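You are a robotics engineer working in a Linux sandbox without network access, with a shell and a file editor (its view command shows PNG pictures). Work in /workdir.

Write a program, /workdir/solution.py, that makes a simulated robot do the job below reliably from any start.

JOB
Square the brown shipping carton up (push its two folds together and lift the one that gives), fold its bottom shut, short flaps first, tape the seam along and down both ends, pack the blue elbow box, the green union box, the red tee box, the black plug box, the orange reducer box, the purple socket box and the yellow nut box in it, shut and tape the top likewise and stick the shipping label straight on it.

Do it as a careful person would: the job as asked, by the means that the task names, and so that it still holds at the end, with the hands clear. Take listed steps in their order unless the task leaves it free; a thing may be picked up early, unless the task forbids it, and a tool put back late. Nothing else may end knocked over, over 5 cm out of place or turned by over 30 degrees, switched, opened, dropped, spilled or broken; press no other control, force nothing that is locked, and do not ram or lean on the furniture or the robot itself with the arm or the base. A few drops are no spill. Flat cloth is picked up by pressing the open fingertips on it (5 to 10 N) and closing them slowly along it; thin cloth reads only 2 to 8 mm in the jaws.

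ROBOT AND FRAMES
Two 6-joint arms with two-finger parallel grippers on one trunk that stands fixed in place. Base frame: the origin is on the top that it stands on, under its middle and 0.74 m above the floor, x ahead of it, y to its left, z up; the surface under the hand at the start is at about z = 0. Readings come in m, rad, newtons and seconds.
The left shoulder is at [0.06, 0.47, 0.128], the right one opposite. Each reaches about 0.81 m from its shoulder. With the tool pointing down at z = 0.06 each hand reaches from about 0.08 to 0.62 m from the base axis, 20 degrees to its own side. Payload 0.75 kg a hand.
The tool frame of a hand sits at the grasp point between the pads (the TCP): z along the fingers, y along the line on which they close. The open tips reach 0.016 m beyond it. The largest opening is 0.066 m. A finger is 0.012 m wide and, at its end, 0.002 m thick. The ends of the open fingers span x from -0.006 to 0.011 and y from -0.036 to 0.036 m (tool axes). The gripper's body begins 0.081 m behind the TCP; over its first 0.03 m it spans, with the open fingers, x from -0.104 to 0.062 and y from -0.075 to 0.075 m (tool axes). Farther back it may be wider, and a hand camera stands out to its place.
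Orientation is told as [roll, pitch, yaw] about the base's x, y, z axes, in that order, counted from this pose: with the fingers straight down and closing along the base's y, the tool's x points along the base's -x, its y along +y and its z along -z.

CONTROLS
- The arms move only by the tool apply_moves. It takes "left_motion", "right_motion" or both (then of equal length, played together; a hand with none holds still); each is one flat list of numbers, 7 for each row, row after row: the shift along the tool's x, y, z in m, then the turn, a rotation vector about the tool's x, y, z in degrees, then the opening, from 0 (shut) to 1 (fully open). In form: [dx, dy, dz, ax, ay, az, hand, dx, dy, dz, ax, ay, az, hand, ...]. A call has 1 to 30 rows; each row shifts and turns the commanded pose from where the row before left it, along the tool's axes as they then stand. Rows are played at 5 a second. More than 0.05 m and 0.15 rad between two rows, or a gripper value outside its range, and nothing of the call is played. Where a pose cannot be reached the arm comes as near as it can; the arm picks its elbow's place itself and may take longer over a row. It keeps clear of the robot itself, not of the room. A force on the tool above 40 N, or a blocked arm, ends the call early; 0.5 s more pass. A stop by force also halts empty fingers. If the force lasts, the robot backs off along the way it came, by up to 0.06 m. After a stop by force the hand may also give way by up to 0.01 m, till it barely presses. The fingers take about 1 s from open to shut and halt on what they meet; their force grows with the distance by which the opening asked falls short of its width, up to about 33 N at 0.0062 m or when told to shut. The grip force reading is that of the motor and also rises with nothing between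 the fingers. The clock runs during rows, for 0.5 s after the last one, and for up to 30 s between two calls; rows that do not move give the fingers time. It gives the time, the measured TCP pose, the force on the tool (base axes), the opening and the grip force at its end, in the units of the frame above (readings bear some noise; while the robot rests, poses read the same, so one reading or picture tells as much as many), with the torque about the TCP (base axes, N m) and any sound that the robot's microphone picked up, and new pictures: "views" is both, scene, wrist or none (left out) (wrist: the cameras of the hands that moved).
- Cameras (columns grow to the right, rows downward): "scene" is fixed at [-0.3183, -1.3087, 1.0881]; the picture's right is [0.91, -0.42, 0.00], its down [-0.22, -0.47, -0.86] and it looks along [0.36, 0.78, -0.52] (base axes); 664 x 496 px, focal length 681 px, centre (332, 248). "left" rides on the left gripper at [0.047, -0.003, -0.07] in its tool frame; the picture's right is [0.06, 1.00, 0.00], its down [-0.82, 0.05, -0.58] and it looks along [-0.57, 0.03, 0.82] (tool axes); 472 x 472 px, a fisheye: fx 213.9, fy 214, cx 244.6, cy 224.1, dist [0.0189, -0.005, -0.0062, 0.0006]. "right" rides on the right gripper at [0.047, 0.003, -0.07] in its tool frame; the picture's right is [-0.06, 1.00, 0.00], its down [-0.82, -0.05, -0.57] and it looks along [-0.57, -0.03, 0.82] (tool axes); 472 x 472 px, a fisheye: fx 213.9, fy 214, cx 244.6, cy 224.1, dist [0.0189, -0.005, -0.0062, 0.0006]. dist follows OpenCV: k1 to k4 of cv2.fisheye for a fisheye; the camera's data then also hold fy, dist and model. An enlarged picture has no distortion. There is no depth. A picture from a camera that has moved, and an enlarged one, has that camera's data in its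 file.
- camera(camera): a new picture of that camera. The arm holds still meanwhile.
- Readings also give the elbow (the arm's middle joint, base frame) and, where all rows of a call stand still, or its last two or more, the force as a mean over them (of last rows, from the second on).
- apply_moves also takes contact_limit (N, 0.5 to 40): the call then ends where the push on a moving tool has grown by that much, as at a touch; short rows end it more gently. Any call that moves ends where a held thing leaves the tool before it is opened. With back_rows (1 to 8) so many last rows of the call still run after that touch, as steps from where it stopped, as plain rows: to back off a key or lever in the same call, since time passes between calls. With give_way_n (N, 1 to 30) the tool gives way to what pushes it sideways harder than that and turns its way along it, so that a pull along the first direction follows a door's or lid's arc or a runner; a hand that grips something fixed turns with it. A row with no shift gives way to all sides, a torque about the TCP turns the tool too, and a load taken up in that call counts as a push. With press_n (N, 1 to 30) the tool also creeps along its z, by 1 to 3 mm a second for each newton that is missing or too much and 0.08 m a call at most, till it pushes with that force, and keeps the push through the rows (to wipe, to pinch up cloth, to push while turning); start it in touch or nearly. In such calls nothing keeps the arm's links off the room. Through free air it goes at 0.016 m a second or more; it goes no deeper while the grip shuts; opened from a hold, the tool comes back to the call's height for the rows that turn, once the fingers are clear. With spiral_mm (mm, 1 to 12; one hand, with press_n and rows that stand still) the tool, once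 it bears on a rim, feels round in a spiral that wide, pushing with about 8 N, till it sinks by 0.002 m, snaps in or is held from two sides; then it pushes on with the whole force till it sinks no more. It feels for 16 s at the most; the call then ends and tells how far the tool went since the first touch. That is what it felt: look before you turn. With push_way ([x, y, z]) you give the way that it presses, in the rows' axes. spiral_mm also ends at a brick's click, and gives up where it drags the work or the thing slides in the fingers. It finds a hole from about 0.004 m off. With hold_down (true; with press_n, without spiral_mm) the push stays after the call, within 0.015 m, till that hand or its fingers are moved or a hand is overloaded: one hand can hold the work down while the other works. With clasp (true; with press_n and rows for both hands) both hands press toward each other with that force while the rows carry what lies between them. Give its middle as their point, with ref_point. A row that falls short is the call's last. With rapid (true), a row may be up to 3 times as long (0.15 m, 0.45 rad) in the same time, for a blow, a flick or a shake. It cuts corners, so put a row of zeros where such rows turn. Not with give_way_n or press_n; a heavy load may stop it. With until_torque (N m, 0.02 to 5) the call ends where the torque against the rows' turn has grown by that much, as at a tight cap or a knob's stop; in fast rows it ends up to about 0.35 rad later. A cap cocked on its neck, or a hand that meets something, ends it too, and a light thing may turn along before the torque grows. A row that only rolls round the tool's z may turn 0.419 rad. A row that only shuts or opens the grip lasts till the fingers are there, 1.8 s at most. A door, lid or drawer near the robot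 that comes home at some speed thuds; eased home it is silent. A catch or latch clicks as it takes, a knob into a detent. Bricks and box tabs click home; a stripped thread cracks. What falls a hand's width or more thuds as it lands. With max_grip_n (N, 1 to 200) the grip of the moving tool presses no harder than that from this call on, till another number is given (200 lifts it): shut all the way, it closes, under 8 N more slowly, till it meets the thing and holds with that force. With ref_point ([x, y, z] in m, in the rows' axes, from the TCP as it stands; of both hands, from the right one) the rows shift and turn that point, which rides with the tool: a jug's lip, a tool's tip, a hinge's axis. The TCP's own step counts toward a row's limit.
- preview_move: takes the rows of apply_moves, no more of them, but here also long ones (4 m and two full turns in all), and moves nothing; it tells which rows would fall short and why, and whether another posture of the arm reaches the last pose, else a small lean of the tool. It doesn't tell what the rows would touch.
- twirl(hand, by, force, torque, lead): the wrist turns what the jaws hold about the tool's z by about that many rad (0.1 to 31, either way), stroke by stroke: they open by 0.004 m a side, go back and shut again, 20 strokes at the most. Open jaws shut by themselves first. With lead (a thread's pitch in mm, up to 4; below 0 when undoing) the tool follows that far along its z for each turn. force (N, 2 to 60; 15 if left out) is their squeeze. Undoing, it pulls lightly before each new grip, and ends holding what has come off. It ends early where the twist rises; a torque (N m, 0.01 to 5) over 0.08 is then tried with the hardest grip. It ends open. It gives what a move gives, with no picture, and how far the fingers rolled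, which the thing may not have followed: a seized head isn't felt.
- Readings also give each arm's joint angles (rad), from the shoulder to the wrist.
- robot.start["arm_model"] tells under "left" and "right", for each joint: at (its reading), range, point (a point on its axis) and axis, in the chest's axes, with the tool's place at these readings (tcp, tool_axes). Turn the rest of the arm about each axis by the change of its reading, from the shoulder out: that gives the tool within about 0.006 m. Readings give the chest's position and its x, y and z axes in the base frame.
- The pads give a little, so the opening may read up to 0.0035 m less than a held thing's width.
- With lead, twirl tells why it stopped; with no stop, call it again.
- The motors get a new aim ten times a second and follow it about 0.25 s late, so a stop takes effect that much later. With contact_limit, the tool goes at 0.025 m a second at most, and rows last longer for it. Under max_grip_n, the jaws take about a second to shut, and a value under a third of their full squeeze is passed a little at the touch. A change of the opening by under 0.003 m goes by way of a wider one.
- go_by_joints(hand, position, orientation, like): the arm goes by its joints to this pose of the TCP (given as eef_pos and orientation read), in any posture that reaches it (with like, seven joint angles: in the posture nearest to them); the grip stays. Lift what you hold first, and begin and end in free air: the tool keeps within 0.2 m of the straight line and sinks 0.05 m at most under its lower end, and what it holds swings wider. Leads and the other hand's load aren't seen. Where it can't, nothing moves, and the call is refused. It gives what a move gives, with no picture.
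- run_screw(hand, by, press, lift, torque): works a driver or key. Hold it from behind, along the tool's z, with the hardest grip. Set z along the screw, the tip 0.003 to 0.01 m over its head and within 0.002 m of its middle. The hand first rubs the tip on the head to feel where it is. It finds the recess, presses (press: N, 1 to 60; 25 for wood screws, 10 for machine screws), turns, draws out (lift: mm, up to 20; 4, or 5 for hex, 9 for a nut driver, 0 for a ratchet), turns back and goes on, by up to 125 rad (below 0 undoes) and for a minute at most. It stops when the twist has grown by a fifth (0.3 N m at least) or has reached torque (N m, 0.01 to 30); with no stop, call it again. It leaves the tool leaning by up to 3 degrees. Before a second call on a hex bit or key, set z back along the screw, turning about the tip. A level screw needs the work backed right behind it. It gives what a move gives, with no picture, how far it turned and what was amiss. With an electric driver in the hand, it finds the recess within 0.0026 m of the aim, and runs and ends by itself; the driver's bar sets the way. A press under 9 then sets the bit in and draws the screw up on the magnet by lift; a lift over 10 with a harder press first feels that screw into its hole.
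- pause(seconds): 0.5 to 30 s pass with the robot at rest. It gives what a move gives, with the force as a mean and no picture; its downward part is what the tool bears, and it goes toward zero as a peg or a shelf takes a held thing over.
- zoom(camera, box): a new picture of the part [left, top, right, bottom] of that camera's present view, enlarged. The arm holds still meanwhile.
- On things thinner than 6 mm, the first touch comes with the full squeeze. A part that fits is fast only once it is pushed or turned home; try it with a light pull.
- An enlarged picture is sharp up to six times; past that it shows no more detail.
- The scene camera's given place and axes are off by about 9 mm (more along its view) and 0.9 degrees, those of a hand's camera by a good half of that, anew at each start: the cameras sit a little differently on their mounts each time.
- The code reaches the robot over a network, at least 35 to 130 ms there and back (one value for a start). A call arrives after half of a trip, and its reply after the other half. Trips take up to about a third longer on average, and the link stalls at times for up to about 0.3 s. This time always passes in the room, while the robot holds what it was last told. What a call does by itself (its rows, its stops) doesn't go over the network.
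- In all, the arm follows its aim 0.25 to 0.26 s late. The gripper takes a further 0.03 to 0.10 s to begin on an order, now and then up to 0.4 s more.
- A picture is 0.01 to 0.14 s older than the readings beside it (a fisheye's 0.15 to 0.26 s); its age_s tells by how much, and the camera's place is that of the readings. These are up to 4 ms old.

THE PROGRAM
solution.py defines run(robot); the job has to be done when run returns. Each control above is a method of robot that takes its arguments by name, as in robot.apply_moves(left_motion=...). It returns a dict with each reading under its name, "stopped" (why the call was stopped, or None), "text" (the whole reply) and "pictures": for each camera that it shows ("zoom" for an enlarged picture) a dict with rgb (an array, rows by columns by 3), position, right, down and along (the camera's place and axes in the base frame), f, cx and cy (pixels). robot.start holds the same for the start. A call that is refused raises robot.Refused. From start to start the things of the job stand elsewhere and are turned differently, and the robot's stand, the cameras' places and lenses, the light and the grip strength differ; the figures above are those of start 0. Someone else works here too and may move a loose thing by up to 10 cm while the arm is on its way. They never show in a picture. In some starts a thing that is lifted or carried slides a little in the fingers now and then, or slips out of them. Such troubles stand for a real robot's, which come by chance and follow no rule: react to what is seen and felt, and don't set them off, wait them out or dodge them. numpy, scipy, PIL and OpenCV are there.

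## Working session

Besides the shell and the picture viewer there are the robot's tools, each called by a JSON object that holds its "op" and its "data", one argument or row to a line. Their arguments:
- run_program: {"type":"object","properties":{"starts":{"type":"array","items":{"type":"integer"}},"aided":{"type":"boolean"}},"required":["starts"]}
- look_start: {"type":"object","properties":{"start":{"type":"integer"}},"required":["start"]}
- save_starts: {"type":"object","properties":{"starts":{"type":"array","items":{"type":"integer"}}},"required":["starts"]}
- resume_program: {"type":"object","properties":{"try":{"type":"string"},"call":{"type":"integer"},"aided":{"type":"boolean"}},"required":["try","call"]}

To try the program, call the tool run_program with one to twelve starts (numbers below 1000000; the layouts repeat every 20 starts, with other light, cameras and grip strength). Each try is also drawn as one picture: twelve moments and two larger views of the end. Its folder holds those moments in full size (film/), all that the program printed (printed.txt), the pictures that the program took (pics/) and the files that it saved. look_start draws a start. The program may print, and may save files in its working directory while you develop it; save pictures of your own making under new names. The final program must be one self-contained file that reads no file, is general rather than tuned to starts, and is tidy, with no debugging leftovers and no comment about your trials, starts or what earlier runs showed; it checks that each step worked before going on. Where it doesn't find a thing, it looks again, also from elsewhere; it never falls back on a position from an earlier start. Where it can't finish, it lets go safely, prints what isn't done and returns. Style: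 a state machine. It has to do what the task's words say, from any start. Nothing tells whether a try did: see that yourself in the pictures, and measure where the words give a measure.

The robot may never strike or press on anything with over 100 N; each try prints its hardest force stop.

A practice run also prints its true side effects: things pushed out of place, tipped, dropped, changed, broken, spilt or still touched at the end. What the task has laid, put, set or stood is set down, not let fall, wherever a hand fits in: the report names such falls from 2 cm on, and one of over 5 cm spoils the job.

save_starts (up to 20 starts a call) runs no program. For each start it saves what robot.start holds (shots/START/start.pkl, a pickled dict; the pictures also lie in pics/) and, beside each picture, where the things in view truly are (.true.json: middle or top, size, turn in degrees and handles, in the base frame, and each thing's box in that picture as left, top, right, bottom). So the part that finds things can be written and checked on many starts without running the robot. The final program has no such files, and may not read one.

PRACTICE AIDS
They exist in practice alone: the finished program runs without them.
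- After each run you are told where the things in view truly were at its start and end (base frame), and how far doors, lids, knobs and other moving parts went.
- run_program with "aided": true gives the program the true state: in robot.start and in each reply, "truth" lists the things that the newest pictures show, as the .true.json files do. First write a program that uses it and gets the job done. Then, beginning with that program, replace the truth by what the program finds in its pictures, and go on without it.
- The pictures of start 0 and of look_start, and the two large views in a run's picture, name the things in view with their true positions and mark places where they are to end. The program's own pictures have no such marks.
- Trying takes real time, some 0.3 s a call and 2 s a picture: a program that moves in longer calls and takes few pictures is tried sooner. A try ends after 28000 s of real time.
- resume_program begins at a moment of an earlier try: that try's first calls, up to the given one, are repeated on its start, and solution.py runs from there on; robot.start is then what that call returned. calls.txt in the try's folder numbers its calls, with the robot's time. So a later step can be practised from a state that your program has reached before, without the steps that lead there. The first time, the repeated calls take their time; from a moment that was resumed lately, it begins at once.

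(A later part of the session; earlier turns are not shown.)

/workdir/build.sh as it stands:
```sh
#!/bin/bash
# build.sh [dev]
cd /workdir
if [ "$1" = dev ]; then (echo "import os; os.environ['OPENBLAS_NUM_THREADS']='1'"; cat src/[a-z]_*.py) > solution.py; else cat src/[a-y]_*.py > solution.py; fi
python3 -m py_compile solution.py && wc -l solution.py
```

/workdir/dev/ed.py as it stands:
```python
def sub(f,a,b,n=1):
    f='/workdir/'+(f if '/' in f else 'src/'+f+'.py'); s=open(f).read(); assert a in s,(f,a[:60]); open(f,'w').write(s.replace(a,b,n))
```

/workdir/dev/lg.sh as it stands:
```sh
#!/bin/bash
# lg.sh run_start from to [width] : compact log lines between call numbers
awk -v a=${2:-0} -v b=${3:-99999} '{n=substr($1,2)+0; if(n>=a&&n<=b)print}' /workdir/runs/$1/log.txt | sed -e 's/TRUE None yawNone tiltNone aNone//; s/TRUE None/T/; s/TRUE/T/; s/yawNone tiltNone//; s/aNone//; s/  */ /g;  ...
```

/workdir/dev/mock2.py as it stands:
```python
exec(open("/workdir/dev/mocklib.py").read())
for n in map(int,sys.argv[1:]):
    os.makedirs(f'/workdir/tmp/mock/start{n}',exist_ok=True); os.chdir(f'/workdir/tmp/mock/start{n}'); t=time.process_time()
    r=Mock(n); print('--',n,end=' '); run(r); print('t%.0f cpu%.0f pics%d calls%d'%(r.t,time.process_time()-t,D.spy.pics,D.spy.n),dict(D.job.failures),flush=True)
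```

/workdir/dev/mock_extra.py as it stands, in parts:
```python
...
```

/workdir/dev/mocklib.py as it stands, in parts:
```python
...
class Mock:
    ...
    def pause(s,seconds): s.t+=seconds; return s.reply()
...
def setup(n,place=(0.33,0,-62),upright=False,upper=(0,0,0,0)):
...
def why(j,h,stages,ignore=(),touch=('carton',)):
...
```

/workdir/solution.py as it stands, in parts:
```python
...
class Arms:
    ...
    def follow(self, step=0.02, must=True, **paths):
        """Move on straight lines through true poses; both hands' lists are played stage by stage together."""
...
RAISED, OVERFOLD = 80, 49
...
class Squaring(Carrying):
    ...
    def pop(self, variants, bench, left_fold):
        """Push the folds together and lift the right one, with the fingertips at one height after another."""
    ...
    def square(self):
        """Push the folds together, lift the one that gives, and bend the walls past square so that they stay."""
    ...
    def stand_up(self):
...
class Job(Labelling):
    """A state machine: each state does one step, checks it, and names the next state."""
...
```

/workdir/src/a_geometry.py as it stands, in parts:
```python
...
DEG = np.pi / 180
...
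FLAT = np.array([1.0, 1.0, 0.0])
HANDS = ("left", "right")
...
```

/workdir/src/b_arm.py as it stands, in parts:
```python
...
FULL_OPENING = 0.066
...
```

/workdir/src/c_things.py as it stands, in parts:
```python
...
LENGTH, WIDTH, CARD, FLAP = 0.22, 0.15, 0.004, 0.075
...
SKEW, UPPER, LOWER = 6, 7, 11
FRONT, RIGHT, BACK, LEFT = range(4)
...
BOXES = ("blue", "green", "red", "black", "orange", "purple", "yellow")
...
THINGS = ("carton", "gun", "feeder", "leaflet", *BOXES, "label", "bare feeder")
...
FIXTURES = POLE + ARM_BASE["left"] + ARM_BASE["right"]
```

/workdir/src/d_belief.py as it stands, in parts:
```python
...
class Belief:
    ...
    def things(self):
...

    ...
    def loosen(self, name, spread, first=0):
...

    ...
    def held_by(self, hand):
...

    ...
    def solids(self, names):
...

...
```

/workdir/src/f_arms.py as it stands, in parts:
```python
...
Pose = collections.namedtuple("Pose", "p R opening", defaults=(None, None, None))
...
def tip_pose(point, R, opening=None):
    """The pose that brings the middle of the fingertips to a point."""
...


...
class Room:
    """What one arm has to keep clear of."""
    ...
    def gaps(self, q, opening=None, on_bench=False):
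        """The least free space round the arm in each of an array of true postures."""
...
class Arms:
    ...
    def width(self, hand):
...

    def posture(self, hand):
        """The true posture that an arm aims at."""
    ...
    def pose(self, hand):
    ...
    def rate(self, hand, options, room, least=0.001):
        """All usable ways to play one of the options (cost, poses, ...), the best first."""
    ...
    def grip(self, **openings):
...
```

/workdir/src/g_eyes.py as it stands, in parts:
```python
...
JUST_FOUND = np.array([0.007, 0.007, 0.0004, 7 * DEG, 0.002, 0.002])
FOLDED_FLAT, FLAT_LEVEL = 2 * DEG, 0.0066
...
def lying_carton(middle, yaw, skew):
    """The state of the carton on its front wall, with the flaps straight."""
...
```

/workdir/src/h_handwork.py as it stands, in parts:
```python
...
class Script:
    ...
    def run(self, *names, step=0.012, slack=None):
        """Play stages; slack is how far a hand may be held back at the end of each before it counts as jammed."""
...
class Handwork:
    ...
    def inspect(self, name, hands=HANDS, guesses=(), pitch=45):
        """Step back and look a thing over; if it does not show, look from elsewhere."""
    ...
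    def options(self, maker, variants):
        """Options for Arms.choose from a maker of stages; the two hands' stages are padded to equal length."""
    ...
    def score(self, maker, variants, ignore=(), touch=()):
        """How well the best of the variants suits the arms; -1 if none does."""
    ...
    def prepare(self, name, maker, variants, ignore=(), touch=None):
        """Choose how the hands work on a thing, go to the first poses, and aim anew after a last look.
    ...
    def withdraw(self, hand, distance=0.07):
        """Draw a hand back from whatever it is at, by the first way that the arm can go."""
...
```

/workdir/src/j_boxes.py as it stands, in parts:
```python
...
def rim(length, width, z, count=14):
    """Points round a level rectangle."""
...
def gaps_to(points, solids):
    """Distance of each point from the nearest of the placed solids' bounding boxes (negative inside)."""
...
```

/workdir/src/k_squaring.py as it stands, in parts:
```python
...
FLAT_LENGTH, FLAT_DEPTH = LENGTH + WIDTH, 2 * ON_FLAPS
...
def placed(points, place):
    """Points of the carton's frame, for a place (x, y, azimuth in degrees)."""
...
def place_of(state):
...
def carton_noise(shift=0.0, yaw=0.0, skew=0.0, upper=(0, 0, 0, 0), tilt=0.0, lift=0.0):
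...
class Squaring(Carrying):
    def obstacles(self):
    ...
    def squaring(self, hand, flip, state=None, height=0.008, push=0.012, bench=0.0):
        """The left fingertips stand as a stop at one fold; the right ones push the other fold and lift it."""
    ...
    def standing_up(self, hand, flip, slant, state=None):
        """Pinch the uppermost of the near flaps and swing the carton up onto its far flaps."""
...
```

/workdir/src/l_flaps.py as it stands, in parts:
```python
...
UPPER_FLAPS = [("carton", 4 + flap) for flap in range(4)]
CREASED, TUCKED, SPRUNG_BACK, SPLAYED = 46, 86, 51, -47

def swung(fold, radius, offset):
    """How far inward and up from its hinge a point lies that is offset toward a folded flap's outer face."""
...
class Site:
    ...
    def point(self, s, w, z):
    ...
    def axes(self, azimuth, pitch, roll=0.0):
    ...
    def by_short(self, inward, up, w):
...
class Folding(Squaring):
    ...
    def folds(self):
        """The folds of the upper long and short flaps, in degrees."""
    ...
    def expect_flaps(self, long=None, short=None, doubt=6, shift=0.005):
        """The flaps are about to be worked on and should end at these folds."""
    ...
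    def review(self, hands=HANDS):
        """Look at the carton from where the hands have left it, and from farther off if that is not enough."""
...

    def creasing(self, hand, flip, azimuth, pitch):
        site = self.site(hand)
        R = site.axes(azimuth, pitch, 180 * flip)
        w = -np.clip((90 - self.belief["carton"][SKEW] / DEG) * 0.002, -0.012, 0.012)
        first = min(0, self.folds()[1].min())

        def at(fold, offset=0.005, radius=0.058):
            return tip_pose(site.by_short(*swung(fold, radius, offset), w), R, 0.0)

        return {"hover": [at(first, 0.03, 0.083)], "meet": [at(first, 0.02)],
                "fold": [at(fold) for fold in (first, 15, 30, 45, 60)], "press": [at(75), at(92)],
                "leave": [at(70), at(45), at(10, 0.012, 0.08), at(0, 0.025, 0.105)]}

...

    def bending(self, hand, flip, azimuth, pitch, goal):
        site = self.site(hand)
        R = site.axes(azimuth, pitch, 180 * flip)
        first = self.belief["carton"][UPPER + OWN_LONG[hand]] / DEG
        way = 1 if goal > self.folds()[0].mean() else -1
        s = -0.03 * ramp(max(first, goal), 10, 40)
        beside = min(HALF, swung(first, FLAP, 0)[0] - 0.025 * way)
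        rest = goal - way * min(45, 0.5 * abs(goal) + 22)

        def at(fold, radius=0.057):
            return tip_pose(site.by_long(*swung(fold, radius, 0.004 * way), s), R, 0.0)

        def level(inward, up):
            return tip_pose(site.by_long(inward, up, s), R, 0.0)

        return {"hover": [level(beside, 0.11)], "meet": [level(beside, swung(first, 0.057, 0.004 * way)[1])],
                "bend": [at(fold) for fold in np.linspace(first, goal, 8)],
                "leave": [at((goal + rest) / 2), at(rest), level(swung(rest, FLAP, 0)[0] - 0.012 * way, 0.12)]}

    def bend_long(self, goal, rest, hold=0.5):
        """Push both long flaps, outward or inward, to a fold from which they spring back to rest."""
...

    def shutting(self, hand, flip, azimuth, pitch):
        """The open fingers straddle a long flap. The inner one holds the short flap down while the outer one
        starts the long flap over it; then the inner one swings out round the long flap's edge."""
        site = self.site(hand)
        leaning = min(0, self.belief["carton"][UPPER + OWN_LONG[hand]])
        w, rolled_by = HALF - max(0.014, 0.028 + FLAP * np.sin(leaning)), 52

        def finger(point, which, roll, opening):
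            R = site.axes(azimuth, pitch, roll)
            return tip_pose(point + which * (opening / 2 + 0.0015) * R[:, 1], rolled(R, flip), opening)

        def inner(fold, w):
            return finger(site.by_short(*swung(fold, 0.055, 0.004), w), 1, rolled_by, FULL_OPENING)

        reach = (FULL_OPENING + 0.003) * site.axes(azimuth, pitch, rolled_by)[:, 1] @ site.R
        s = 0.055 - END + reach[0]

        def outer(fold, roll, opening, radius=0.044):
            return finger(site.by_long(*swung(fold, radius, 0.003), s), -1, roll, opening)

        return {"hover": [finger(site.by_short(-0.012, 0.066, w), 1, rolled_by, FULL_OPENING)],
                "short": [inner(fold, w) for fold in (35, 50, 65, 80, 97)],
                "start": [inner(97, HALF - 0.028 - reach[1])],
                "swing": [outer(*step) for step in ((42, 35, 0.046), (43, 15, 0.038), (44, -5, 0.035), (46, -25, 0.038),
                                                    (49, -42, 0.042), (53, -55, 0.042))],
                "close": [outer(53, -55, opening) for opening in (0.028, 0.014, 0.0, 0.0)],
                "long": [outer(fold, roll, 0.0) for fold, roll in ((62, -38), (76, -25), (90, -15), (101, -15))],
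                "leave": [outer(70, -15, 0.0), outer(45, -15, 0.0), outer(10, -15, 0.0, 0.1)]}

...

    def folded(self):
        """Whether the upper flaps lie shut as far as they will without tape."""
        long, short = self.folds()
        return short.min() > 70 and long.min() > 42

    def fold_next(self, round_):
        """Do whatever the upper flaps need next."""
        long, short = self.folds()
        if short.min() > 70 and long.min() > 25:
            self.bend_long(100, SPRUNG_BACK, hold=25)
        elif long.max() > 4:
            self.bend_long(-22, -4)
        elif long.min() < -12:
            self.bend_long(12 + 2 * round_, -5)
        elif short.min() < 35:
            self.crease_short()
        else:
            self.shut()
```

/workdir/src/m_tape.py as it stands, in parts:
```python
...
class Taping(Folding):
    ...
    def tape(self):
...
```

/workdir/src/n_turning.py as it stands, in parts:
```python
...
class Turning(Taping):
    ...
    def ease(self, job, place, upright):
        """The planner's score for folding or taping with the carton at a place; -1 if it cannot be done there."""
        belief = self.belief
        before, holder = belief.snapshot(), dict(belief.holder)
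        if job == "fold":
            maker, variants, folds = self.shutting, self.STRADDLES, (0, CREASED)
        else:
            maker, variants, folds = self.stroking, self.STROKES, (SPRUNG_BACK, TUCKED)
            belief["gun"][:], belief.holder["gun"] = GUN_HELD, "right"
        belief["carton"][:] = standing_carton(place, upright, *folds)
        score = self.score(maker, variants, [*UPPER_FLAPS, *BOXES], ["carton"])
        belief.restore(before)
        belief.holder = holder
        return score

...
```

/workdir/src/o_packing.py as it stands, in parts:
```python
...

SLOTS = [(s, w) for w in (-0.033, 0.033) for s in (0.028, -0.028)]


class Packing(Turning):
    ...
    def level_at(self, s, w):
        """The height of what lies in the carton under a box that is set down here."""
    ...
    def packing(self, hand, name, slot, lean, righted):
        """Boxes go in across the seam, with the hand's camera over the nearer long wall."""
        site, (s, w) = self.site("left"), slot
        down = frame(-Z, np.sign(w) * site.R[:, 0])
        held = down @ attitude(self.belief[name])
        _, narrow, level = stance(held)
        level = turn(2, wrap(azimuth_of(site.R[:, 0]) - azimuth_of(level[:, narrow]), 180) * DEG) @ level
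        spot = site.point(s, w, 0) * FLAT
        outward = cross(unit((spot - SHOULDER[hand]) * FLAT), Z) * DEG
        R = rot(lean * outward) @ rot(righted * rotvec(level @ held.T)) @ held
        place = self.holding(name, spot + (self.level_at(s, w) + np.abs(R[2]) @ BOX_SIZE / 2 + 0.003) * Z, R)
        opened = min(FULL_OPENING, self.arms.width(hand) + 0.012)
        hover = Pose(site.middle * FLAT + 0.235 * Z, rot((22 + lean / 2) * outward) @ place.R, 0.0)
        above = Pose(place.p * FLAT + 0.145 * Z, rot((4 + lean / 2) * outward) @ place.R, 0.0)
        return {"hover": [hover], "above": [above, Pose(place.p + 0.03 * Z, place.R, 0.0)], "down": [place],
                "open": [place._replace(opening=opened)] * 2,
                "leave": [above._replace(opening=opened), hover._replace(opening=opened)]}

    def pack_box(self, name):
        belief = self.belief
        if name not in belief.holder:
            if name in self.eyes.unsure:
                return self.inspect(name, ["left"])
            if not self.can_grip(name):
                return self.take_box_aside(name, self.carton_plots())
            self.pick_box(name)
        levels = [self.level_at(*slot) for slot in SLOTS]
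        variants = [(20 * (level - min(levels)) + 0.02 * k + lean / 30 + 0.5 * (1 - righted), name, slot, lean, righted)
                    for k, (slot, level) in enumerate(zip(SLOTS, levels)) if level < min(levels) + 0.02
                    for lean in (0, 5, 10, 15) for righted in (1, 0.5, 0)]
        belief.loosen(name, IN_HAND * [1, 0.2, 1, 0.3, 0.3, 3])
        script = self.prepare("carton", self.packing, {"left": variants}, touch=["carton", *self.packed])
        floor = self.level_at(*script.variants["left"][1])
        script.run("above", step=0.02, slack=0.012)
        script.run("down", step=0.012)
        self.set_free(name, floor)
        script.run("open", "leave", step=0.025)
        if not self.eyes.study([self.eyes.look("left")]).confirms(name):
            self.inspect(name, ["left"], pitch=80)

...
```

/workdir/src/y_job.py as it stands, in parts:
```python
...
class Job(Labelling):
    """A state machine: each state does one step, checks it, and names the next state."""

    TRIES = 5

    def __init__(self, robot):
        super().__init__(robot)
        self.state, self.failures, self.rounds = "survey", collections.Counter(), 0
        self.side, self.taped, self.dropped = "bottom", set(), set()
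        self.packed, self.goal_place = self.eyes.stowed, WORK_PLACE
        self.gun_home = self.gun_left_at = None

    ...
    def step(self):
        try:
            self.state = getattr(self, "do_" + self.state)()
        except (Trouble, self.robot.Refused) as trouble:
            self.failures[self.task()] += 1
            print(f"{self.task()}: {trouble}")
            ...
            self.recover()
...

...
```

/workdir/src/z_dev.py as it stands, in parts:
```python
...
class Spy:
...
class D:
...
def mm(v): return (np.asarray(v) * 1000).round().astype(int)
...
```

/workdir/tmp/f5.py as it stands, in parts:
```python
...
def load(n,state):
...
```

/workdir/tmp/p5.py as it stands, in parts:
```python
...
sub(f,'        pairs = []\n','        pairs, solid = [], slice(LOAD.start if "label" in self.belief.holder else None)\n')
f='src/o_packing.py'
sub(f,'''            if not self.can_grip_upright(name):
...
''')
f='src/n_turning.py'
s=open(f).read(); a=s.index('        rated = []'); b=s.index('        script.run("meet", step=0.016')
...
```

```bash
cd /workdir; cat > tmp/p91.py <<'E'
import re
f='/workdir/src/l_flaps.py'; s=open(f).read()
a=s.index('    def creasing('); b=s.index('    def bending(')
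s=s[:a]+'''    def creasing(self, hand, flip, azimuth, roll, pitch):
        """The shut fingers fold a short flap deep into the carton, turned so that they pass between the long flaps."""
        site = self.site(hand)
        w = -np.clip((90 - self.belief["carton"][SKEW] / DEG) * 0.002, -0.012, 0.012)
        first = self.folds()[1].min()

        def at(fold, offset=0.005, radius=0.052):
            R = site.axes(azimuth, np.interp(fold, (60, 135), (pitch, pitch + 17)), roll + 180 * flip)
            return tip_pose(site.by_short(*swung(fold, radius, offset), w), R, 0.0)

        return {"hover": [at(min(first, 45), 0.035, 0.083)], "meet": [at(first, 0.02)],
                "fold": [at(fold) for fold in np.linspace(first, 100, 7)], "deep": [at(fold) for fold in (112, 125, 138)],
                "ease": [at(fold) for fold in (120, 100, 80, 62)], "again": [at(80), at(100)],
                "leave": [at(45, 0.035, 0.083)]}

    CREASES = dict.fromkeys(HANDS, [(abs(azimuth) / 60 + abs(abs(roll) - 45) / 150 + abs(pitch - 55) / 60, flip, azimuth, roll, pitch)
                                    for flip in (0, 1) for azimuth in (0, -10) for roll in (45, -45, 70, -70) for pitch in (55, 48)])

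    def crease_short(self):
        """Fold both short flaps well past flat, again and again, until they no longer spring up."""
        script = self.prepare("carton", self.creasing, self.CREASES, SHORT_FLAPS)
        self.expect_flaps(short=TUCKED)
        script.run("meet", "fold", step=0.01, slack=0.018)
        for hold in (0.5, 30, 30):
            script.run("deep", step=0.01)
            self.arms.pause(hold)
            script.run("ease", "again", step=0.012)
        script.run("leave", step=0.018)
        self.review()

'''+s[b:]
s=s.replace("CREASED, TUCKED,","SHORT_FLAPS = [UPPER_FLAPS[RIGHT], UPPER_FLAPS[LEFT]]\nCREASED, TUCKED,")
open(f,'w').write(s)
E
python3 tmp/p91.py; cat > tmp/t1.py <<'E'
exec(open('/workdir/dev/mocklib.py').read())
for up in (False,True):
  for place in ((0.33,0,-62),(0.31,-0.02,-56),(0.29,-0.02,-62),(0.34,0.0,-50),(0.31,0.04,-68)):
    j=setup(7,place,up)
    o=j.options(j.creasing,j.CREASES); out=[]
    for h in HANDS:
        ch=j.arms.rate(h,o[h],Room(j.arms,h,SHORT_FLAPS,['carton'],other=False))
        out.append('%s %d %s'%(h[0],len(ch),[(round(c.score,2),c.option[2]) for c in ch[:2]]))
    print(up,place,*out,round(j.score(j.creasing,j.CREASES,SHORT_FLAPS,['carton']),2))
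E
python3 tmp/t1.py | sed 's/np.float64//g'
```

```text
False (0.33, 0, -62) l 26 [((0.86), [1, 0, 45, 55]), ((0.73), [1, 0, 45, 48])] r 38 [((0.84), [1, 0, 45, 55]), ((0.72), [1, 0, 45, 48])] 0.84
False (0.31, -0.02, -56) l 20 [((0.86), [1, 0, 45, 55]), ((0.73), [1, 0, 45, 48])] r 40 [((0.84), [1, 0, 45, 55]), ((0.72), [1, 0, 45, 48])] 0.84
False (0.29, -0.02, -62) l 20 [((0.86), [1, 0, 45, 55]), ((0.73), [1, 0, 45, 48])] r 38 [((0.85), [1, 0, 45, 55]), ((0.82), [1, 0, 45, 55])] 0.85
False (0.34, 0.0, -50) l 26 [((0.85), [1, 0, 45, 55]), ((0.72), [1, 0, 45, 48])] r 18 [((0.55), [1, -10, 45, 55]), ((0.44), [1, -10, 45, 48])] 0.55
False (0.31, 0.04, -68) l 31 [((0.87), [1, 0, 45, 55]), ((0.59), [1, 0, 45, 48])] r 37 [((0.84), [1, 0, 45, 55]), ((0.82), [1, 0, 45, 55])] 0.84
True (0.33, 0, -62) l 26 [((0.86), [1, 0, 45, 55]), ((0.73), [1, 0, 45, 48])] r 39 [((0.85), [1, 0, 45, 55]), ((0.82), [1, 0, 45, 55])] 0.85
True (0.31, -0.02, -56) l 26 [((0.85), [1, 0, 45, 55]), ((0.66), [1, 0, 45, 48])] r 40 [((0.85), [1, 0, 45, 55]), ((0.81), [1, 0, 45, 55])] 0.85
True (0.29, -0.02, -62) l 20 [((0.86), [1, 0, 45, 55]), ((0.72), [1, 0, 45, 48])] r 40 [((0.85), [1, 0, 45, 55]), ((0.82), [1, 0, 45, 55])] 0.85
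True (0.34, 0.0, -50) l 24 [((0.85), [1, 0, 45, 55]), ((0.58), [1, -10, 45, 55])] r 40 [((0.84), [1, 0, 45, 55]), ((0.71), [1, 0, 45, 48])] 0.84
True (0.31, 0.04, -68) l 32 [((0.86), [1, 0, 45, 55]), ((0.73), [1, 0, 45, 48])] r 37 [((0.85), [1, 0, 45, 55]), ((0.82), [1, 0, 45, 55])] 0.85
```

```bash
cd /workdir; cat > tmp/p92.py <<'E'
import sys; sys.path.insert(0,'/workdir/dev')
from ed import sub
f='/workdir/src/l_flaps.py'; s=open(f).read()
a=s.index('    def shutting('); b=s.index('    def folded(')
s=s[:a]+s[b:]
a=s.index('    def folded(')
s=s[:a]+'''    def folded(self):
        """Whether the upper flaps lie shut as far as they will without tape."""
        long, short = self.folds()
        return short.min() > 70 and long.min() > 42

    def fold_next(self, rounds):
        """Do whatever the upper flaps need next. Long flaps jam on short ones that are not nearly flat."""
        long, short = self.folds()
        if short.min() > 84 - rounds or short.min() > 70 and long.min() > 25:
            self.bend_long(101, SPRUNG_BACK, hold=20)
        elif long.max() > 4:
            self.bend_long(-40, -15)
        else:
            self.crease_short()


'''
s=s.replace('CREASED, TUCKED, SPRUNG_BACK, SPLAYED = 46, 86, 51, -47','TUCKED, SPRUNG_BACK, SPLAYED = 87, 51, -47')
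open(f,'w').write(s)
sub('n_turning','''            maker, variants, folds = self.shutting, self.STRADDLES, (0, CREASED)
''','''            maker, variants, folds, ignore = self.creasing, self.CREASES, (0, 0), SHORT_FLAPS
''')
sub('n_turning','''            maker, variants, folds = self.stroking, self.STROKES, (SPRUNG_BACK, TUCKED)
''','''            maker, variants, folds, ignore = self.stroking, self.STROKES, (SPRUNG_BACK, TUCKED), UPPER_FLAPS
''')
sub('n_turning','[*UPPER_FLAPS, *BOXES], ["carton"])','[*ignore, *BOXES], ["carton"])')
# packing
sub('o_packing','''SLOTS = [(s, w) for w in (-0.033, 0.033) for s in (0.028, -0.028)]
''','''# Where each box is lowered and where it is left (s, s, w). The hand only fits in near the middle, so the second box
# shoves the first one to the end. The last two lie on top, where the short flaps swing past them.
SLOTS = [(0.028, 0.028, -0.033), (-0.028, 0.026, -0.033), (-0.028, -0.028, -0.033),
         (0.027, 0.027, 0.033), (-0.027, -0.027, 0.033), (0, 0, -0.033), (0, 0, 0.033)]
''')
sub('o_packing','site, (s, w) = self.site("left"), slot','site, (s, end, w) = self.site("left"), slot')
sub('o_packing','''        opened = min(FULL_OPENING, self.arms.width(hand) + 0.012)
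''','''        opened, shove = min(FULL_OPENING, self.arms.width(hand) + 0.011), (end - s) * site.R[:, 0]
''')
sub('o_packing','''"down": [place],
                "open": [place._replace(opening=opened)] * 2,
                "leave": [above._replace(opening=opened), hover._replace(opening=opened)]}''','''"down": [place],
                "shove": [Pose(place.p + shove, place.R, 0.0)], "open": [Pose(place.p + shove, place.R, opened)] * 2,
                "leave": [Pose(above.p + shove, above.R, opened), hover._replace(opening=opened)]}''')
sub('o_packing','''        levels = [self.level_at(*slot) for slot in SLOTS]
        variants = [(20 * (level - min(levels)) + 0.02 * k + lean / 30 + 0.5 * (1 - righted), name, slot, lean, righted)
                    for k, (slot, level) in enumerate(zip(SLOTS, levels)) if level < min(levels) + 0.02
                    for lean in (0, 5, 10, 15) for righted in (1, 0.5, 0)]
''','''        s, end, w = slot = SLOTS[len(self.packed)]
        variants = [(lean / 30 + 0.5 * (1 - righted), name, slot, lean, righted) for lean in (0, 5, 10, 15) for righted in (1, 0.5, 0)]
''')
sub('o_packing','''        floor = self.level_at(*script.variants["left"][1])
''','''        floor = self.level_at(s, w)
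''')
sub('o_packing','''        script.run("down", step=0.012)
''','''        script.run("down", "shove", step=0.01)
        if end != s:
            belief[self.packed[-1]][:3] = self.site("left").point(end + 0.055, w, 0) * FLAT + belief[self.packed[-1]][2] * Z
            belief.loosen(self.packed[-1], JUST_FOUND)
''')
# recovery: look before deciding
sub('y_job','''        for h in HANDS:
            if Room(self.arms, h).gaps(self.arms.posture(h))[0] < 0.02:
                self.withdraw(h)
        if "carton" in self.belief:
            self.belief.loosen("carton", carton_noise(0.005, 3))
''','''        for h in HANDS:
            if not self.belief.held_by(h) and self.arms.width(h) > self.arms.opening[h] + 0.0015:
                self.arms.grip(**{h: self.arms.width(h) + 0.015})
        for h in HANDS:
            if Room(self.arms, h).gaps(self.arms.posture(h))[0] < 0.02:
                self.withdraw(h)
        if "carton" in self.belief:
            self.belief.loosen("carton", carton_noise(0.005, 3))
            self.eyes.unsure.add("carton")
''')
sub('y_job','''        try:
            self.state = getattr''','''        try:
            if "carton" in self.eyes.unsure and self.state != "survey":
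                self.inspect("carton", [h for h in HANDS if not self.belief.held_by(h)], self.eyes.doubts)
            self.state = getattr''')
E
python3 tmp/p92.py; cat dev/head.py | head -30 | cut -c1-200; sed -n 1,22p src/j_boxes.py
```

```text
import sys,os,glob,json,pickle
os.environ['OPENBLAS_NUM_THREADS']='1'
for _f in sorted(glob.glob('/workdir/src/[a-z]_*.py')): exec(compile(open(_f).read(),_f,'exec'))
def replay(run,n):
    """belief, views, truth of a saved look"""
    bd,vs,a,k,(tum,uns,dou,sto,flo),truth=pickle.load(open(f'/workdir/runs/{run}/looks/{n:03d}.pkl','rb'))
    b=Belief(); b.__dict__.update(bd); views=[View(unpack(p),c,b,balls,w) for c,p,balls,w in vs]
    e=Eyes.__new__(Eyes); e.belief=b; e.tumbled,e.unsure,e.doubts,e.stowed,e.floors=tum,uns,dou,sto,flo; return e,views,truth,k
def looks(run): return sorted(int(os.path.basename(f)[:3]) for f in glob.glob(f'/workdir/runs/{run}/looks/*.pkl'))
def sheet(ims,cols,path='/workdir/tmp/m1.png'):
    h=max(i.shape[0] for i in ims); w=max(i.shape[1] for i in ims); out=np.zeros((h*((len(ims)+cols-1)//cols),w*cols,3),'u1')
    for k,i in enumerate(ims): out[k//cols*h:k//cols*h+i.shape[0],k%cols*w:k%cols*w+i.shape[1]]=i
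    cv2.imwrite(path,out[...,::-1])
def crop(v,P,r=0.07,n=160,text=''):
    u=v.pixels(np.array(P,float)); s=v.focal[0]*r/norm(P-v.p); g=np.stack(np.meshgrid(np.linspace(-s,s,n),np.linspace(-s,s,n)),-1)+u
    im=np.ascontiguousarray(np.clip(v.sample(g)*205,0,255).astype('u1')); cv2.putText(im,text,(2,12),0,0.45,(255,255,0),1); return im
# ---------------------------------------------------------------- carrying the small boxes

IN_HAND = np.array([0.003, 0.002, 0.003, 3 * DEG, 3 * DEG, 3 * DEG])
SET_DOWN = np.array([0.003, 0.003, 0.0005, 4 * DEG, 0.002, 0.002])
OFF_CENTRE, FINGER_ROOM, LEANS = 0.008, 0.092, (0, 20, -20, 38, -38)


def plot(centre, yaw, length, width):
    """A rectangle of the bench, as a tall placed solid."""
    return cuboid(length, width, 1.0, ""), turn(2, yaw), np.asarray(centre[:3]) * FLAT


def rim(length, width, z, count=14):
    """Points round a level rectangle."""
    corners = np.array(rectangle(-length / 2, length / 2, -width / 2, width / 2, z))
    return np.vstack([np.linspace(a, b, count, endpoint=False) for a, b in zip(corners, np.roll(corners, -1, axis=0))])


def gaps_to(points, solids):
    """Distance of each point from the nearest of the placed solids' bounding boxes (negative inside)."""
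    least = np.inf
    for solid, R, p in solids:
```

```bash
cd /workdir; cat >> dev/mocklib.py <<'E'
def loadck(run,name):
    n=int(run.split('start')[1]); f=sorted(glob.glob(f'/workdir/runs/{run}/ck_*{name}*.pkl'))[0]
    os.makedirs('/workdir/tmp/mock/x',exist_ok=True); os.chdir('/workdir/tmp/mock/x'); D.start=n; D.spy=Spy(Mock(n%20)); D.job=job=Job(D.spy)
    _,_,j,a,e,b,whole=pickle.load(open(f,'rb')); job.__dict__.update(j); job.arms.__dict__.update(a); job.eyes.__dict__.update(e); job.belief.__dict__.update(b); job.eyes.stowed=job.packed
    return job
def show(j):
    for n in j.belief.things():
        if n in THINGS: print(n,mm(j.belief.pose(n)[0]),(j.belief[n][3:6]/DEG).round(),end='; ')
    print('walls',j.arms.walls)
E
cat > tmp/t2.py <<'E'
exec(open('/workdir/dev/mocklib.py').read())
j=loadck('062_start1','make_room'); show(j); b=j.belief
start, outline = place_of(b["carton"]), rim(FLAT_LENGTH, FLAT_DEPTH, 0.008)
for n in ('feeder','leaflet','gun'): print(n,gaps_to(placed(outline,start),b.solids([n])).min())
print(gaps_to(placed(outline,start),FIXTURES).min())
j.goal_place=np.array([0.29,-0.02,-62.])
for x in (0.24,0.27,0.3,0.33):
  for y in (0.02,0.06,0.1,0.14):
    place=np.array([x,y,-90.]); ob=j.obstacles()
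    gaps=[gaps_to(placed(outline,start+t*(place-start)),ob).min() for t in (0.2,0.5,1)]
    flat = lying_carton(place, place[2] * DEG, FOLDED_FLAT); opened = lying_carton(placed(-WIDTH / 2 * X, place), place[2] * DEG, 85 * DEG)
    print(place,mm(gaps),round(j.score(lambda h, *v: j.squaring(h, *v, flat), j.FLIPS, ("carton", *BOXES)),2),round(j.score(lambda h, *v: j.standing_up(h, *v, opened), j.PINCHES, ("carton", *BOXES)),2))
E
python3 tmp/t2.py
```

```text
carton [192  -9   6] [-86.  90.   0.]; gun [ 352 -467   30] [-5.  0.  0.]; feeder [ 326 -285   37] [-74.   0.   0.]; leaflet [456 -40   0] [-3. -0. 30.]; blue [296 231  18] [92. -0.  0.]; green [466 256  18] [4. 0. 0.]; red [188 285  18] [112.  -0.   0.]; black [395 335  18] [-58.   0.  -0.]; orange [ 82 301  18] [57.  0.  0.]; purple [ 73 204  18] [82. -0.  0.]; yellow [305 381  18] [58.  0.  0.]; walls [0.665 0.586]
feeder 0.03750612157684661
leaflet 0.11983717517172898
gun 0.21837542711632166
0.018010146154919707
[  0.24   0.02 -90.  ] [28 42 48] -1 0.95
[  0.24   0.06 -90.  ] [29 45 69] -1 0.79
[  0.24   0.1  -90.  ] [30 45 69] 0.22 0.08
[  0.24   0.14 -90.  ] [30 46 50] 0.4 -1
[  0.27   0.02 -90.  ] [34 39 49] -1 0.95
[  0.27   0.06 -90.  ] [35 59 58] -1 0.79
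[  0.27   0.1  -90.  ] [36 60 60] 0.18 -1
[  0.27   0.14 -90.  ] [36 61 50] 0.96 -1
[  0.3    0.02 -90.  ] [36 38 26] -1 0.79
[  0.3    0.06 -90.  ] [41 58 28] -1 0.78
[  0.3   0.1 -90. ] [42 75 30] -1 -1
[  0.3    0.14 -90.  ] [42 76 33] 0.97 -1
[  0.33   0.02 -90.  ] [34 38 -2] -1 0.78
[  0.33   0.06 -90.  ] [42 58  0] -1 0.5
[  0.33   0.1  -90.  ] [48 60  2] -1 -1
[  0.33   0.14 -90.  ] [48 61  4] 0.97 -1
```

```bash
cd /workdir; cat > tmp/t2.py <<'E'
exec(open('/workdir/dev/mocklib.py').read())
j=loadck('062_start1','make_room'); b=j.belief
j.goal_place=np.array([0.29,-0.02,-62.])
for place in ([0.27,0.14,-90.],[0.3,0.14,-80.],[0.3,0.14,-70.],[0.3,0.2,-80.],[0.3,0.14,-105.]):
    place=np.array(place); opened = lying_carton(placed(-WIDTH / 2 * X, place), place[2] * DEG, 85 * DEG); flat = lying_carton(place, place[2] * DEG, FOLDED_FLAT)
    print(place, round(j.score(lambda h, *v: j.squaring(h, *v, flat), j.FLIPS, ("carton", *BOXES)),2))
    for slant in (25,45,65,80):
        print('  ',slant,[why(j,'left',j.standing_up('left',flip,slant,opened),("carton",*BOXES)) for flip in (0,1)])
E
python3 tmp/t2.py
```

```text
[  0.27   0.14 -90.  ] 0.96
   25 ['out of reach', 'out of reach']
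   45 ['m0.14 j2@hover0 g-69@swing0 | lost@swing5', 'lost@swing5 | lost@swing8']
   65 ['m0.34 j2@in0 g-3@swing0 | lost@swing5', 'lost@swing5 | lost@swing8']
   80 ['lost@leave0 | lost@swing4', 'lost@swing4 | lost@swing8']
[  0.3    0.14 -80.  ] 0.87
   25 ['out of reach', 'out of reach']
   45 ['m0.27 j2@hover0 g-28@swing0 | lost@swing6', 'lost@swing6 | lost@swing8']
   65 ['m0.50 j2@in0 g34@swing0 | lost@swing5', 'lost@swing5 | lost@swing8']
   80 ['lost@leave0 | lost@swing5', 'lost@swing5 | lost@swing8']
[  0.3    0.14 -70.  ] -1
   25 ['m0.09 j6@down0 g-39@swing0 | lost@swing7', 'lost@swing7 | lost@swing7']
   45 ['m0.46 j2@in0 g10@swing1 | lost@swing7', 'lost@swing7 | lost@swing8']
   65 ['m0.43 j4@hover0 g61@hover0 | lost@swing6', 'lost@swing6 | lost@swing8']
   80 ['lost@leave0 | lost@swing6', 'lost@swing6 | lost@swing8']
[  0.3   0.2 -80. ] 0.32
   25 ['lost@in0 | lost@in0', 'lost@in0 | lost@in0']
   45 ['m0.10 j2@in0 g-91@swing0 | lost@swing5', 'lost@swing5 | lost@swing8']
   65 ['m0.31 j2@in0 g-18@swing0 | lost@swing5', 'lost@swing5 | lost@swing8']
   80 ['lost@leave0 | lost@swing5', 'lost@swing5 | lost@swing8']
[   0.3     0.14 -105.  ] 0.53
   25 ['lost@swing3 | m0.09 j6@down0 g-24@swing1', 'm0.09 j6@down0 g-24@swing1 | lost@swing3']
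   45 ['lost@swing1 | lost@swing3', 'lost@swing1 | lost@swing7']
   65 ['m0.05 j2@hover0 g-79@hover0 | lost@swing3', 'lost@swing3 | lost@swing8']
   80 ['lost@leave0 | lost@swing3', 'lost@swing3 | lost@swing8']
```

```bash
cd /workdir; cat > tmp/p93.py <<'E'
import sys; sys.path.insert(0,'/workdir/dev')
from ed import sub
sub('k_squaring','for slant in (45, 55, 35)]}','for slant in (45, 55, 35, 65, 72)]}')
sub('k_squaring','''        script = self.pop(script.variants, bench, left_fold)
''','''        if belief["carton"][SKEW] < 7 * DEG:
            script = self.pop(script.variants, bench, left_fold)
''')
sub('k_squaring','''        for hold in (0.5, 30, 0.5):
            script.run("brace", "over")
            arms.pause(hold)
''','''        for hold in (0.5, 30, 0.5):
            script.run("brace", "over")
            if hold > 1 or belief["carton"][SKEW] < 0:
                pass
''') if 0 else None
sub('k_squaring','''            script.run("brace", "over")
            arms.pause(hold)
''','''            script.run("brace", "over")
            script.run("farther", step=0.005, must=False)
            arms.pause(hold)
''')
sub('k_squaring','''"over": over[1:], "back"''','''"over": over[1:-1], "farther": over[-1:], "back"''')
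sub('k_squaring','''"brace": [upright], "over": [], "back": [],''','''"brace": [upright], "over": [], "farther": [], "back": [],''')
sub('k_squaring','RAISED, OVERFOLD = 80, 49','RAISED, OVERFOLD = 80, 48')
sub('h_handwork','def run(self, *names, step=0.012, slack=None):','def run(self, *names, step=0.012, slack=None, must=True):')
sub('h_handwork','self.arms.follow(step=step, **paths)','self.arms.follow(step=step, must=must, **paths)')
sub('y_job','''        self.square()
        return''','''        if self.belief["carton"][SKEW] < SQUARE_ENOUGH * DEG:
            self.square()
        return''')
sub('y_job','''        self.stand_up()
        return''','''        if abs(self.belief["carton"][4]) > 10 * DEG:
            self.stand_up()
        return''')
sub('k_squaring','if belief["carton"][SKEW] < 66 * DEG:','if belief["carton"][SKEW] < SQUARE_ENOUGH * DEG:')
sub('k_squaring','RAISED, OVERFOLD = 80, 48','RAISED, OVERFOLD, SQUARE_ENOUGH = 80, 48, 75')
E
python3 tmp/p93.py; ./build.sh dev; sed -i 's/TRIES = 5/TRIES = 2/' solution.py; echo '{"truth":1,"snap":["deep","bend","edge","down","cut","carry","lay","near","shove"]}' > tmp/cfg.json; cp runs/062_start7/ck_180_fold.pkl tmp/resume_7.pkl; (python3 dev/mock2.py 1 7 | tail -4); grep -n "^180 \|^180:" runs/062_start7/calls.txt | cut -c1-100
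```

```text
3074 solution.py
-- 1 t921 cpu42 pics160 calls318 {}
-- 7 t884 cpu19 pics155 calls307 {}
180:180 316.3 s zoom
```

{"op": "resume_program", "data": {
  "try": "062_start7",
  "call": 180,
  "aided": true
}}

```text
start 7: the program ran to its end; ended at 808 s after 144 calls; force stops 3, the hardest at 40 N; side effects: none; picture: runs/063_start7/film.png
truly, at the start (base frame, m): brown shipping carton middle [0.316, 0.112, 0.002], turned -82.0 degrees; blue elbow box middle [0.144, 0.215, 0.018], turned -134.0 degrees; brown shipping carton inside top [0.272, 0.105, 0.079], turned -82.0 degrees; green union box middle [0.438, 0.267, 0.018], turned -160.0 degrees; red tee box middle [0.499, 0.354, 0.018], turned 154.0 degrees; black plug box middle [0.404, 0.491, 0.018], turned 49.0 degrees; orange reducer box middle [0.1, 0.298, 0.018], turned -158.0 degrees; purple socket box middle [0.275, 0.377, 0.018], turned 20.0 degrees; yellow nut box middle [0.305, 0.284, 0.018], turned -18.0 degrees; shipping label middle [0.214, -0.229, 0.075], turned -85.0 degrees; red tape gun middle [0.377, -0.402, 0.029], turned 4.0 degrees; label feeder middle [0.24, -0.227, 0.038], turned -85.0 degrees; brown shipping carton left wall middle [0.312, 0.146, 0.008], turned to 2.0 degrees (shut 90.0, open 0.0); brown shipping carton left bottom flap middle [0.228, 0.135, 0.008], turned to 0.0 degrees (shut 90.0, open 0.0); brown shipping carton left top flap middle [0.396, 0.158, 0.008], turned to 0.0 degrees (shut 90.0, open 0.0); brown shipping carton front bottom flap middle [0.229, 0.099, 0.002], turned to 0.0 degrees (shut 90.0, open 0.0)
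truly, at the end (base frame, m): brown shipping carton middle [0.283, -0.07, 0.127], turned -39.0 degrees; blue elbow box middle [0.084, 0.176, 0.018], turned -59.0 degrees; brown shipping carton inside top [0.331, -0.01, 0.171], turned -39.0 degrees; green union box middle [0.446, 0.282, 0.018], turned 150.0 degrees; red tee box middle [0.499, 0.354, 0.018], turned 154.0 degrees; black plug box middle [0.404, 0.491, 0.018], turned 49.0 degrees; orange reducer box middle [0.1, 0.298, 0.018], turned -158.0 degrees; purple socket box middle [0.275, 0.377, 0.018], turned 20.0 degrees; yellow nut box middle [0.372, 0.339, 0.018], turned 1.0 degrees; shipping label middle [0.214, -0.229, 0.075], turned -85.0 degrees; brown shipping carton front bottom flap middle [0.286, -0.067, 0.215], turned to 6.3 degrees (shut 90.0, open 0.0); brown shipping carton back bottom flap middle [0.38, 0.044, 0.215], turned to 6.7 degrees (shut 90.0, open 0.0); brown shipping carton left bottom flap middle [0.274, 0.034, 0.18], turned to 80.3 degrees (shut 90.0, open 0.0); brown shipping carton right bottom flap middle [0.391, -0.057, 0.18], turned to 80.6 degrees (shut 90.0, open 0.0); brown shipping carton left wall middle [0.245, 0.058, 0.127], turned to 88.3 degrees (shut 90.0, open 0.0); brown shipping carton back wall middle [0.382, 0.047, 0.127], turned to 91.7 degrees (shut 90.0, open 0.0)
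truly, parts that move: brown shipping carton left wall turns from 90 (shut) to 0 (open) degrees: 2 at the start, 2 to 135 on the way, 88.3 at the end; brown shipping carton left bottom flap turns from 90 (shut) to 0 (open) degrees: 0 at the start, -2.3 to 133.2 on the way, 80.3 at the end; brown shipping carton left top flap turns from 90 (shut) to 0 (open) degrees: 0 at the start, 0 to 0 on the way, 0 at the end; brown shipping carton front bottom flap turns from 90 (shut) to 0 (open) degrees: 0 at the start, -1.5 to 18.6 on the way, 6.3 at the end; brown shipping carton front top flap turns from 90 (shut) to 0 (open) degrees: 0 at the start, 0 to 0 on the way, 0 at the end; brown shipping carton back wall turns from 90 (shut) to 0 (open) degrees: 178 at the start, 45 to 178 on the way, 91.7 at the end; brown shipping carton back top flap turns from 90 (shut) to 0 (open) degrees: 0 at the start, 0 to 0 on the way, 0 at the end; brown shipping carton right wall turns from 90 (shut) to 0 (open) degrees: 2 at the start, 2 to 135 on the way, 87.4 at the end
fold (bottom): a move was stopped: stopped in row 15 (left hand): the force on the tool passed its limit at 40 N (the readings are from after the stop); the commanded pose is now the measured one
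CRASH TypeError("can't multiply sequence by non-int of type 'numpy.bool'")
```

```bash
cd /workdir; dev/lg.sh 063_start7 180 400 150 | grep -v "snap\|look" | cut -c1-140 | head -48;  dev/lg.sh 063_start7 180 400 250 | tail -3
```

```text
#180 t316 ===== fold cpu 2 pics 0 real 0
#180 t316 go l 0.76 [1, 0, -45, 55] q[-1.1 -0.3 1.8 0. 1. 2.3] r 0.78 [1, 0, -45, 55] q[0.5 0.5 0.9 0.6 1.8 0.9]
#188 t326 carton [351 -2 125] [-57 0 0] sk90 up[2 0 0 -1] | T [352 -3 127] yaw-57.0 tilt90 a88 
#189 t332 meet l[-1 1 -2] w0 r[-1 0 -2] w0 T [352 -3 127] yaw-57.0 tilt90 a88 
#190 t335 fold l[2 0 4] w0 r[3 -3 4] w0 T [353 -2 126] yaw-58.0 tilt90 a88 lB96 rB98
#191 t337 deep l[2 -2 6] w0 r[-3 4 3] w0 T [354 -2 126] yaw-58.0 tilt90 a88 lB132 rB133
#194 t341 ease l[0 0 -1] w0 r[0 0 2] w0 T [353 -2 127] yaw-58.0 tilt90 a88 lB72 rB72
#195 t342 again l[-1 0 2] w0 r[1 0 1] w0 T [353 -2 126] yaw-58.0 tilt90 a88 lB98 rB101
#196 t344 deep l[1 -2 5] w0 r[-4 5 3] w0 T [352 -2 126] yaw-58.0 tilt90 a88 lB132 rB133
#199 t377 ease l[0 0 0] w0 r[1 -1 3] w0 T [352 -1 127] yaw-58.0 tilt90 a88 lB80 rB80
#200 t378 again l[0 -2 2] w0 r[2 -1 1] w0 T [352 -1 126] yaw-58.0 tilt90 a88 lB98 rB101
#201 t380 deep l[2 -3 5] w0 r[-4 4 4] w0 T [352 -1 126] yaw-58.0 tilt90 a88 lB132 rB133
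#204 t413 ease l[0 0 1] w0 r[1 0 2] w0 T [352 -1 127] yaw-58.0 tilt90 a88 lB80 rB80
#205 t414 again l[0 -1 1] w0 r[0 0 1] w0 T [352 -1 126] yaw-58.0 tilt90 a87 lB99 rB101
#206 t416 leave l[1 1 1] w0 r[1 0 -1] w0 T [352 0 127] yaw-58.0 tilt90 a88 lB80 rB80
#209 t416 carton [350 0 126] [-58 0 0] sk89 up[1 79 -1 79] | T [352 0 127] yaw-58.0 tilt90 a88 lB80 rB80
#209 t416 ===== fold cpu 9 pics 9 real 221
#209 t416 go l 0.82 [1, 0, 45, 55] q[-1. -0. 1.6 -0. 1. -2.4] r 0.79 [1, 0, 45, 55] q[0.6 0.6 0.8 0.6 1.7 2.6]
#214 t427 carton [351 0 126] [-58 0 0] sk88 up[1 79 -2 79] | T [352 0 127] yaw-58.0 tilt90 a88 lB80 rB80
#215 t430 meet l[-2 0 -2] w0 r[0 -1 -1] w0 T [352 0 127] yaw-58.0 tilt90 a88 lB80 rB80
#216 t432 fold l[-1 0 2] w0 r[1 0 -1] w0 T [352 0 126] yaw-58.0 tilt90 a87 lB97 rB102
#217 t434 deep l[0 -3 4] w0 r[-3 4 2] w0 T [352 0 126] yaw-58.0 tilt90 a87 lB133 rB133
#220 t437 ease l[-2 0 0] w0 r[1 0 2] w0 T [352 0 127] yaw-58.0 tilt90 a87 lB80 rB80
#221 t438 again l[-2 -2 2] w0 r[0 -1 1] w0 T [352 0 126] yaw-58.0 tilt90 a88 lB97 rB100
#222 t440 deep l[-2 -4 5] w0 r[-3 4 3] w0 T [352 0 126] yaw-58.0 tilt90 a88 lB132 rB133
#225 t473 ease l[-2 -1 0] w0 r[1 -1 4] w0 T [352 1 127] yaw-58.0 tilt90 a87 lB80 rB80
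#226 t474 again l[-2 -2 2] w0 r[1 -1 2] w0 T [352 1 126] yaw-58.0 tilt90 a87 lB97 rB99
#227 t476 deep l[-2 -3 4] w0 r[-3 4 4] w0 T [352 1 126] yaw-58.0 tilt90 a87 lB133 rB133
#230 t509 ease l[-1 -1 0] w0 r[1 0 3] w0 T [352 1 127] yaw-58.0 tilt90 a87 lB80 rB80
#231 t510 again l[-2 -1 2] w0 r[0 -1 1] w0 T [352 1 126] yaw-58.0 tilt90 a87 lB97 rB100
#232 t512 leave l[-2 1 1] w0 r[0 -2 0] w0 T [351 1 127] yaw-58.0 tilt90 a88 lB80 rB80
#235 t512 carton [351 2 126] [-57 0 0] sk88 up[1 79 -2 79] | T [351 1 127] yaw-58.0 tilt90 a88 lB80 rB80
#235 t512 ===== fold cpu 12 pics 18 real 427
#235 t512 go l 0.96 [1, 0, 45, 55] q[-1. -0. 1.6 0. 1. -2.4] r 0.91 [1, 0, 45, 55] q[0.6 0.6 0.7 0.6 1.8 2.6]
#239 t515 carton [351 1 126] [-57 0 0] sk88 up[1 79 -2 79] | T [351 1 127] yaw-58.0 tilt90 a88 lB80 rB80
#240 t517 meet l[-3 -1 -2] w0 r[0 0 2] w0 T [351 1 127] yaw-58.0 tilt90 a88 lB80 rB80
#241 t520 fold l[-2 -1 2] w0 r[0 0 1] w0 T [351 1 126] yaw-58.0 tilt90 a87 lB94 rB99
#242 t521 deep l[-1 -2 3] w0 r[-4 4 2] w0 T [351 2 126] yaw-58.0 tilt90 a87 lB133 rB133
#245 t524 ease l[-1 1 0] w0 r[1 1 3] w0 T [351 1 127] yaw-58.0 tilt90 a87 lB80 rB80
#246 t526 again l[-3 -2 1] w0 r[0 -1 2] w0 T [351 1 126] yaw-58.0 tilt90 a87 lB96 rB98
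#247 t528 deep l[-1 -2 3] w0 r[-3 4 3] w0 T [351 2 126] yaw-58.0 tilt90 a87 lB133 rB133
#250 t560 ease l[-2 0 -1] w0 r[0 0 3] w0 T [351 2 127] yaw-58.0 tilt90 a87 lB80 rB81
#251 t562 again l[-3 -1 1] w0 r[0 0 1] w0 T [351 2 126] yaw-58.0 tilt90 a87 lB96 rB99
#252 t564 deep l[-1 -2 4] w0 r[-4 4 2] w0 T [351 2 126] yaw-58.0 tilt90 a88 lB133 rB133
#255 t596 ease l[-1 1 0] w0 r[0 -1 2] w0 T [350 2 127] yaw-58.0 tilt90 a88 lB80 rB81
#256 t598 again l[-2 -1 2] w0 r[0 -1 1] w0 T [350 2 126] yaw-58.0 tilt90 a88 lB96 rB100
#257 t599 leave l[0 -1 2] w0 r[1 -2 0] w0 T [350 3 127] yaw-58.0 tilt90 a88 lB80 rB81
#260 t599 carton [349 2 127] [-58 0 0] sk88 up[0 79 -2 79] | T [350 3 127] yaw-58.0 tilt90 a88 lB80 rB81
#324 t808 carton [332 -11 126] [-40 0 0] sk89 up[7 80 6 81] | T [332 -12 127] yaw-39.0 tilt90 a88 bB7 fB6 lB80 rB81
#324 t808 CRASH TypeError("can't multiply sequence by non-int of type 'numpy.bool'") sol:best_place:2587 < sol:g:2982 < sol:suit_carton_to:2608 < sol:do_fold:2795 < sol:step:2888 < sol:job_step:3035 < sol:run:2901 < sol:run:3072
#324 t808 END cpu 41 pics 51 real 1045 {'fold (bottom)': 1}
```

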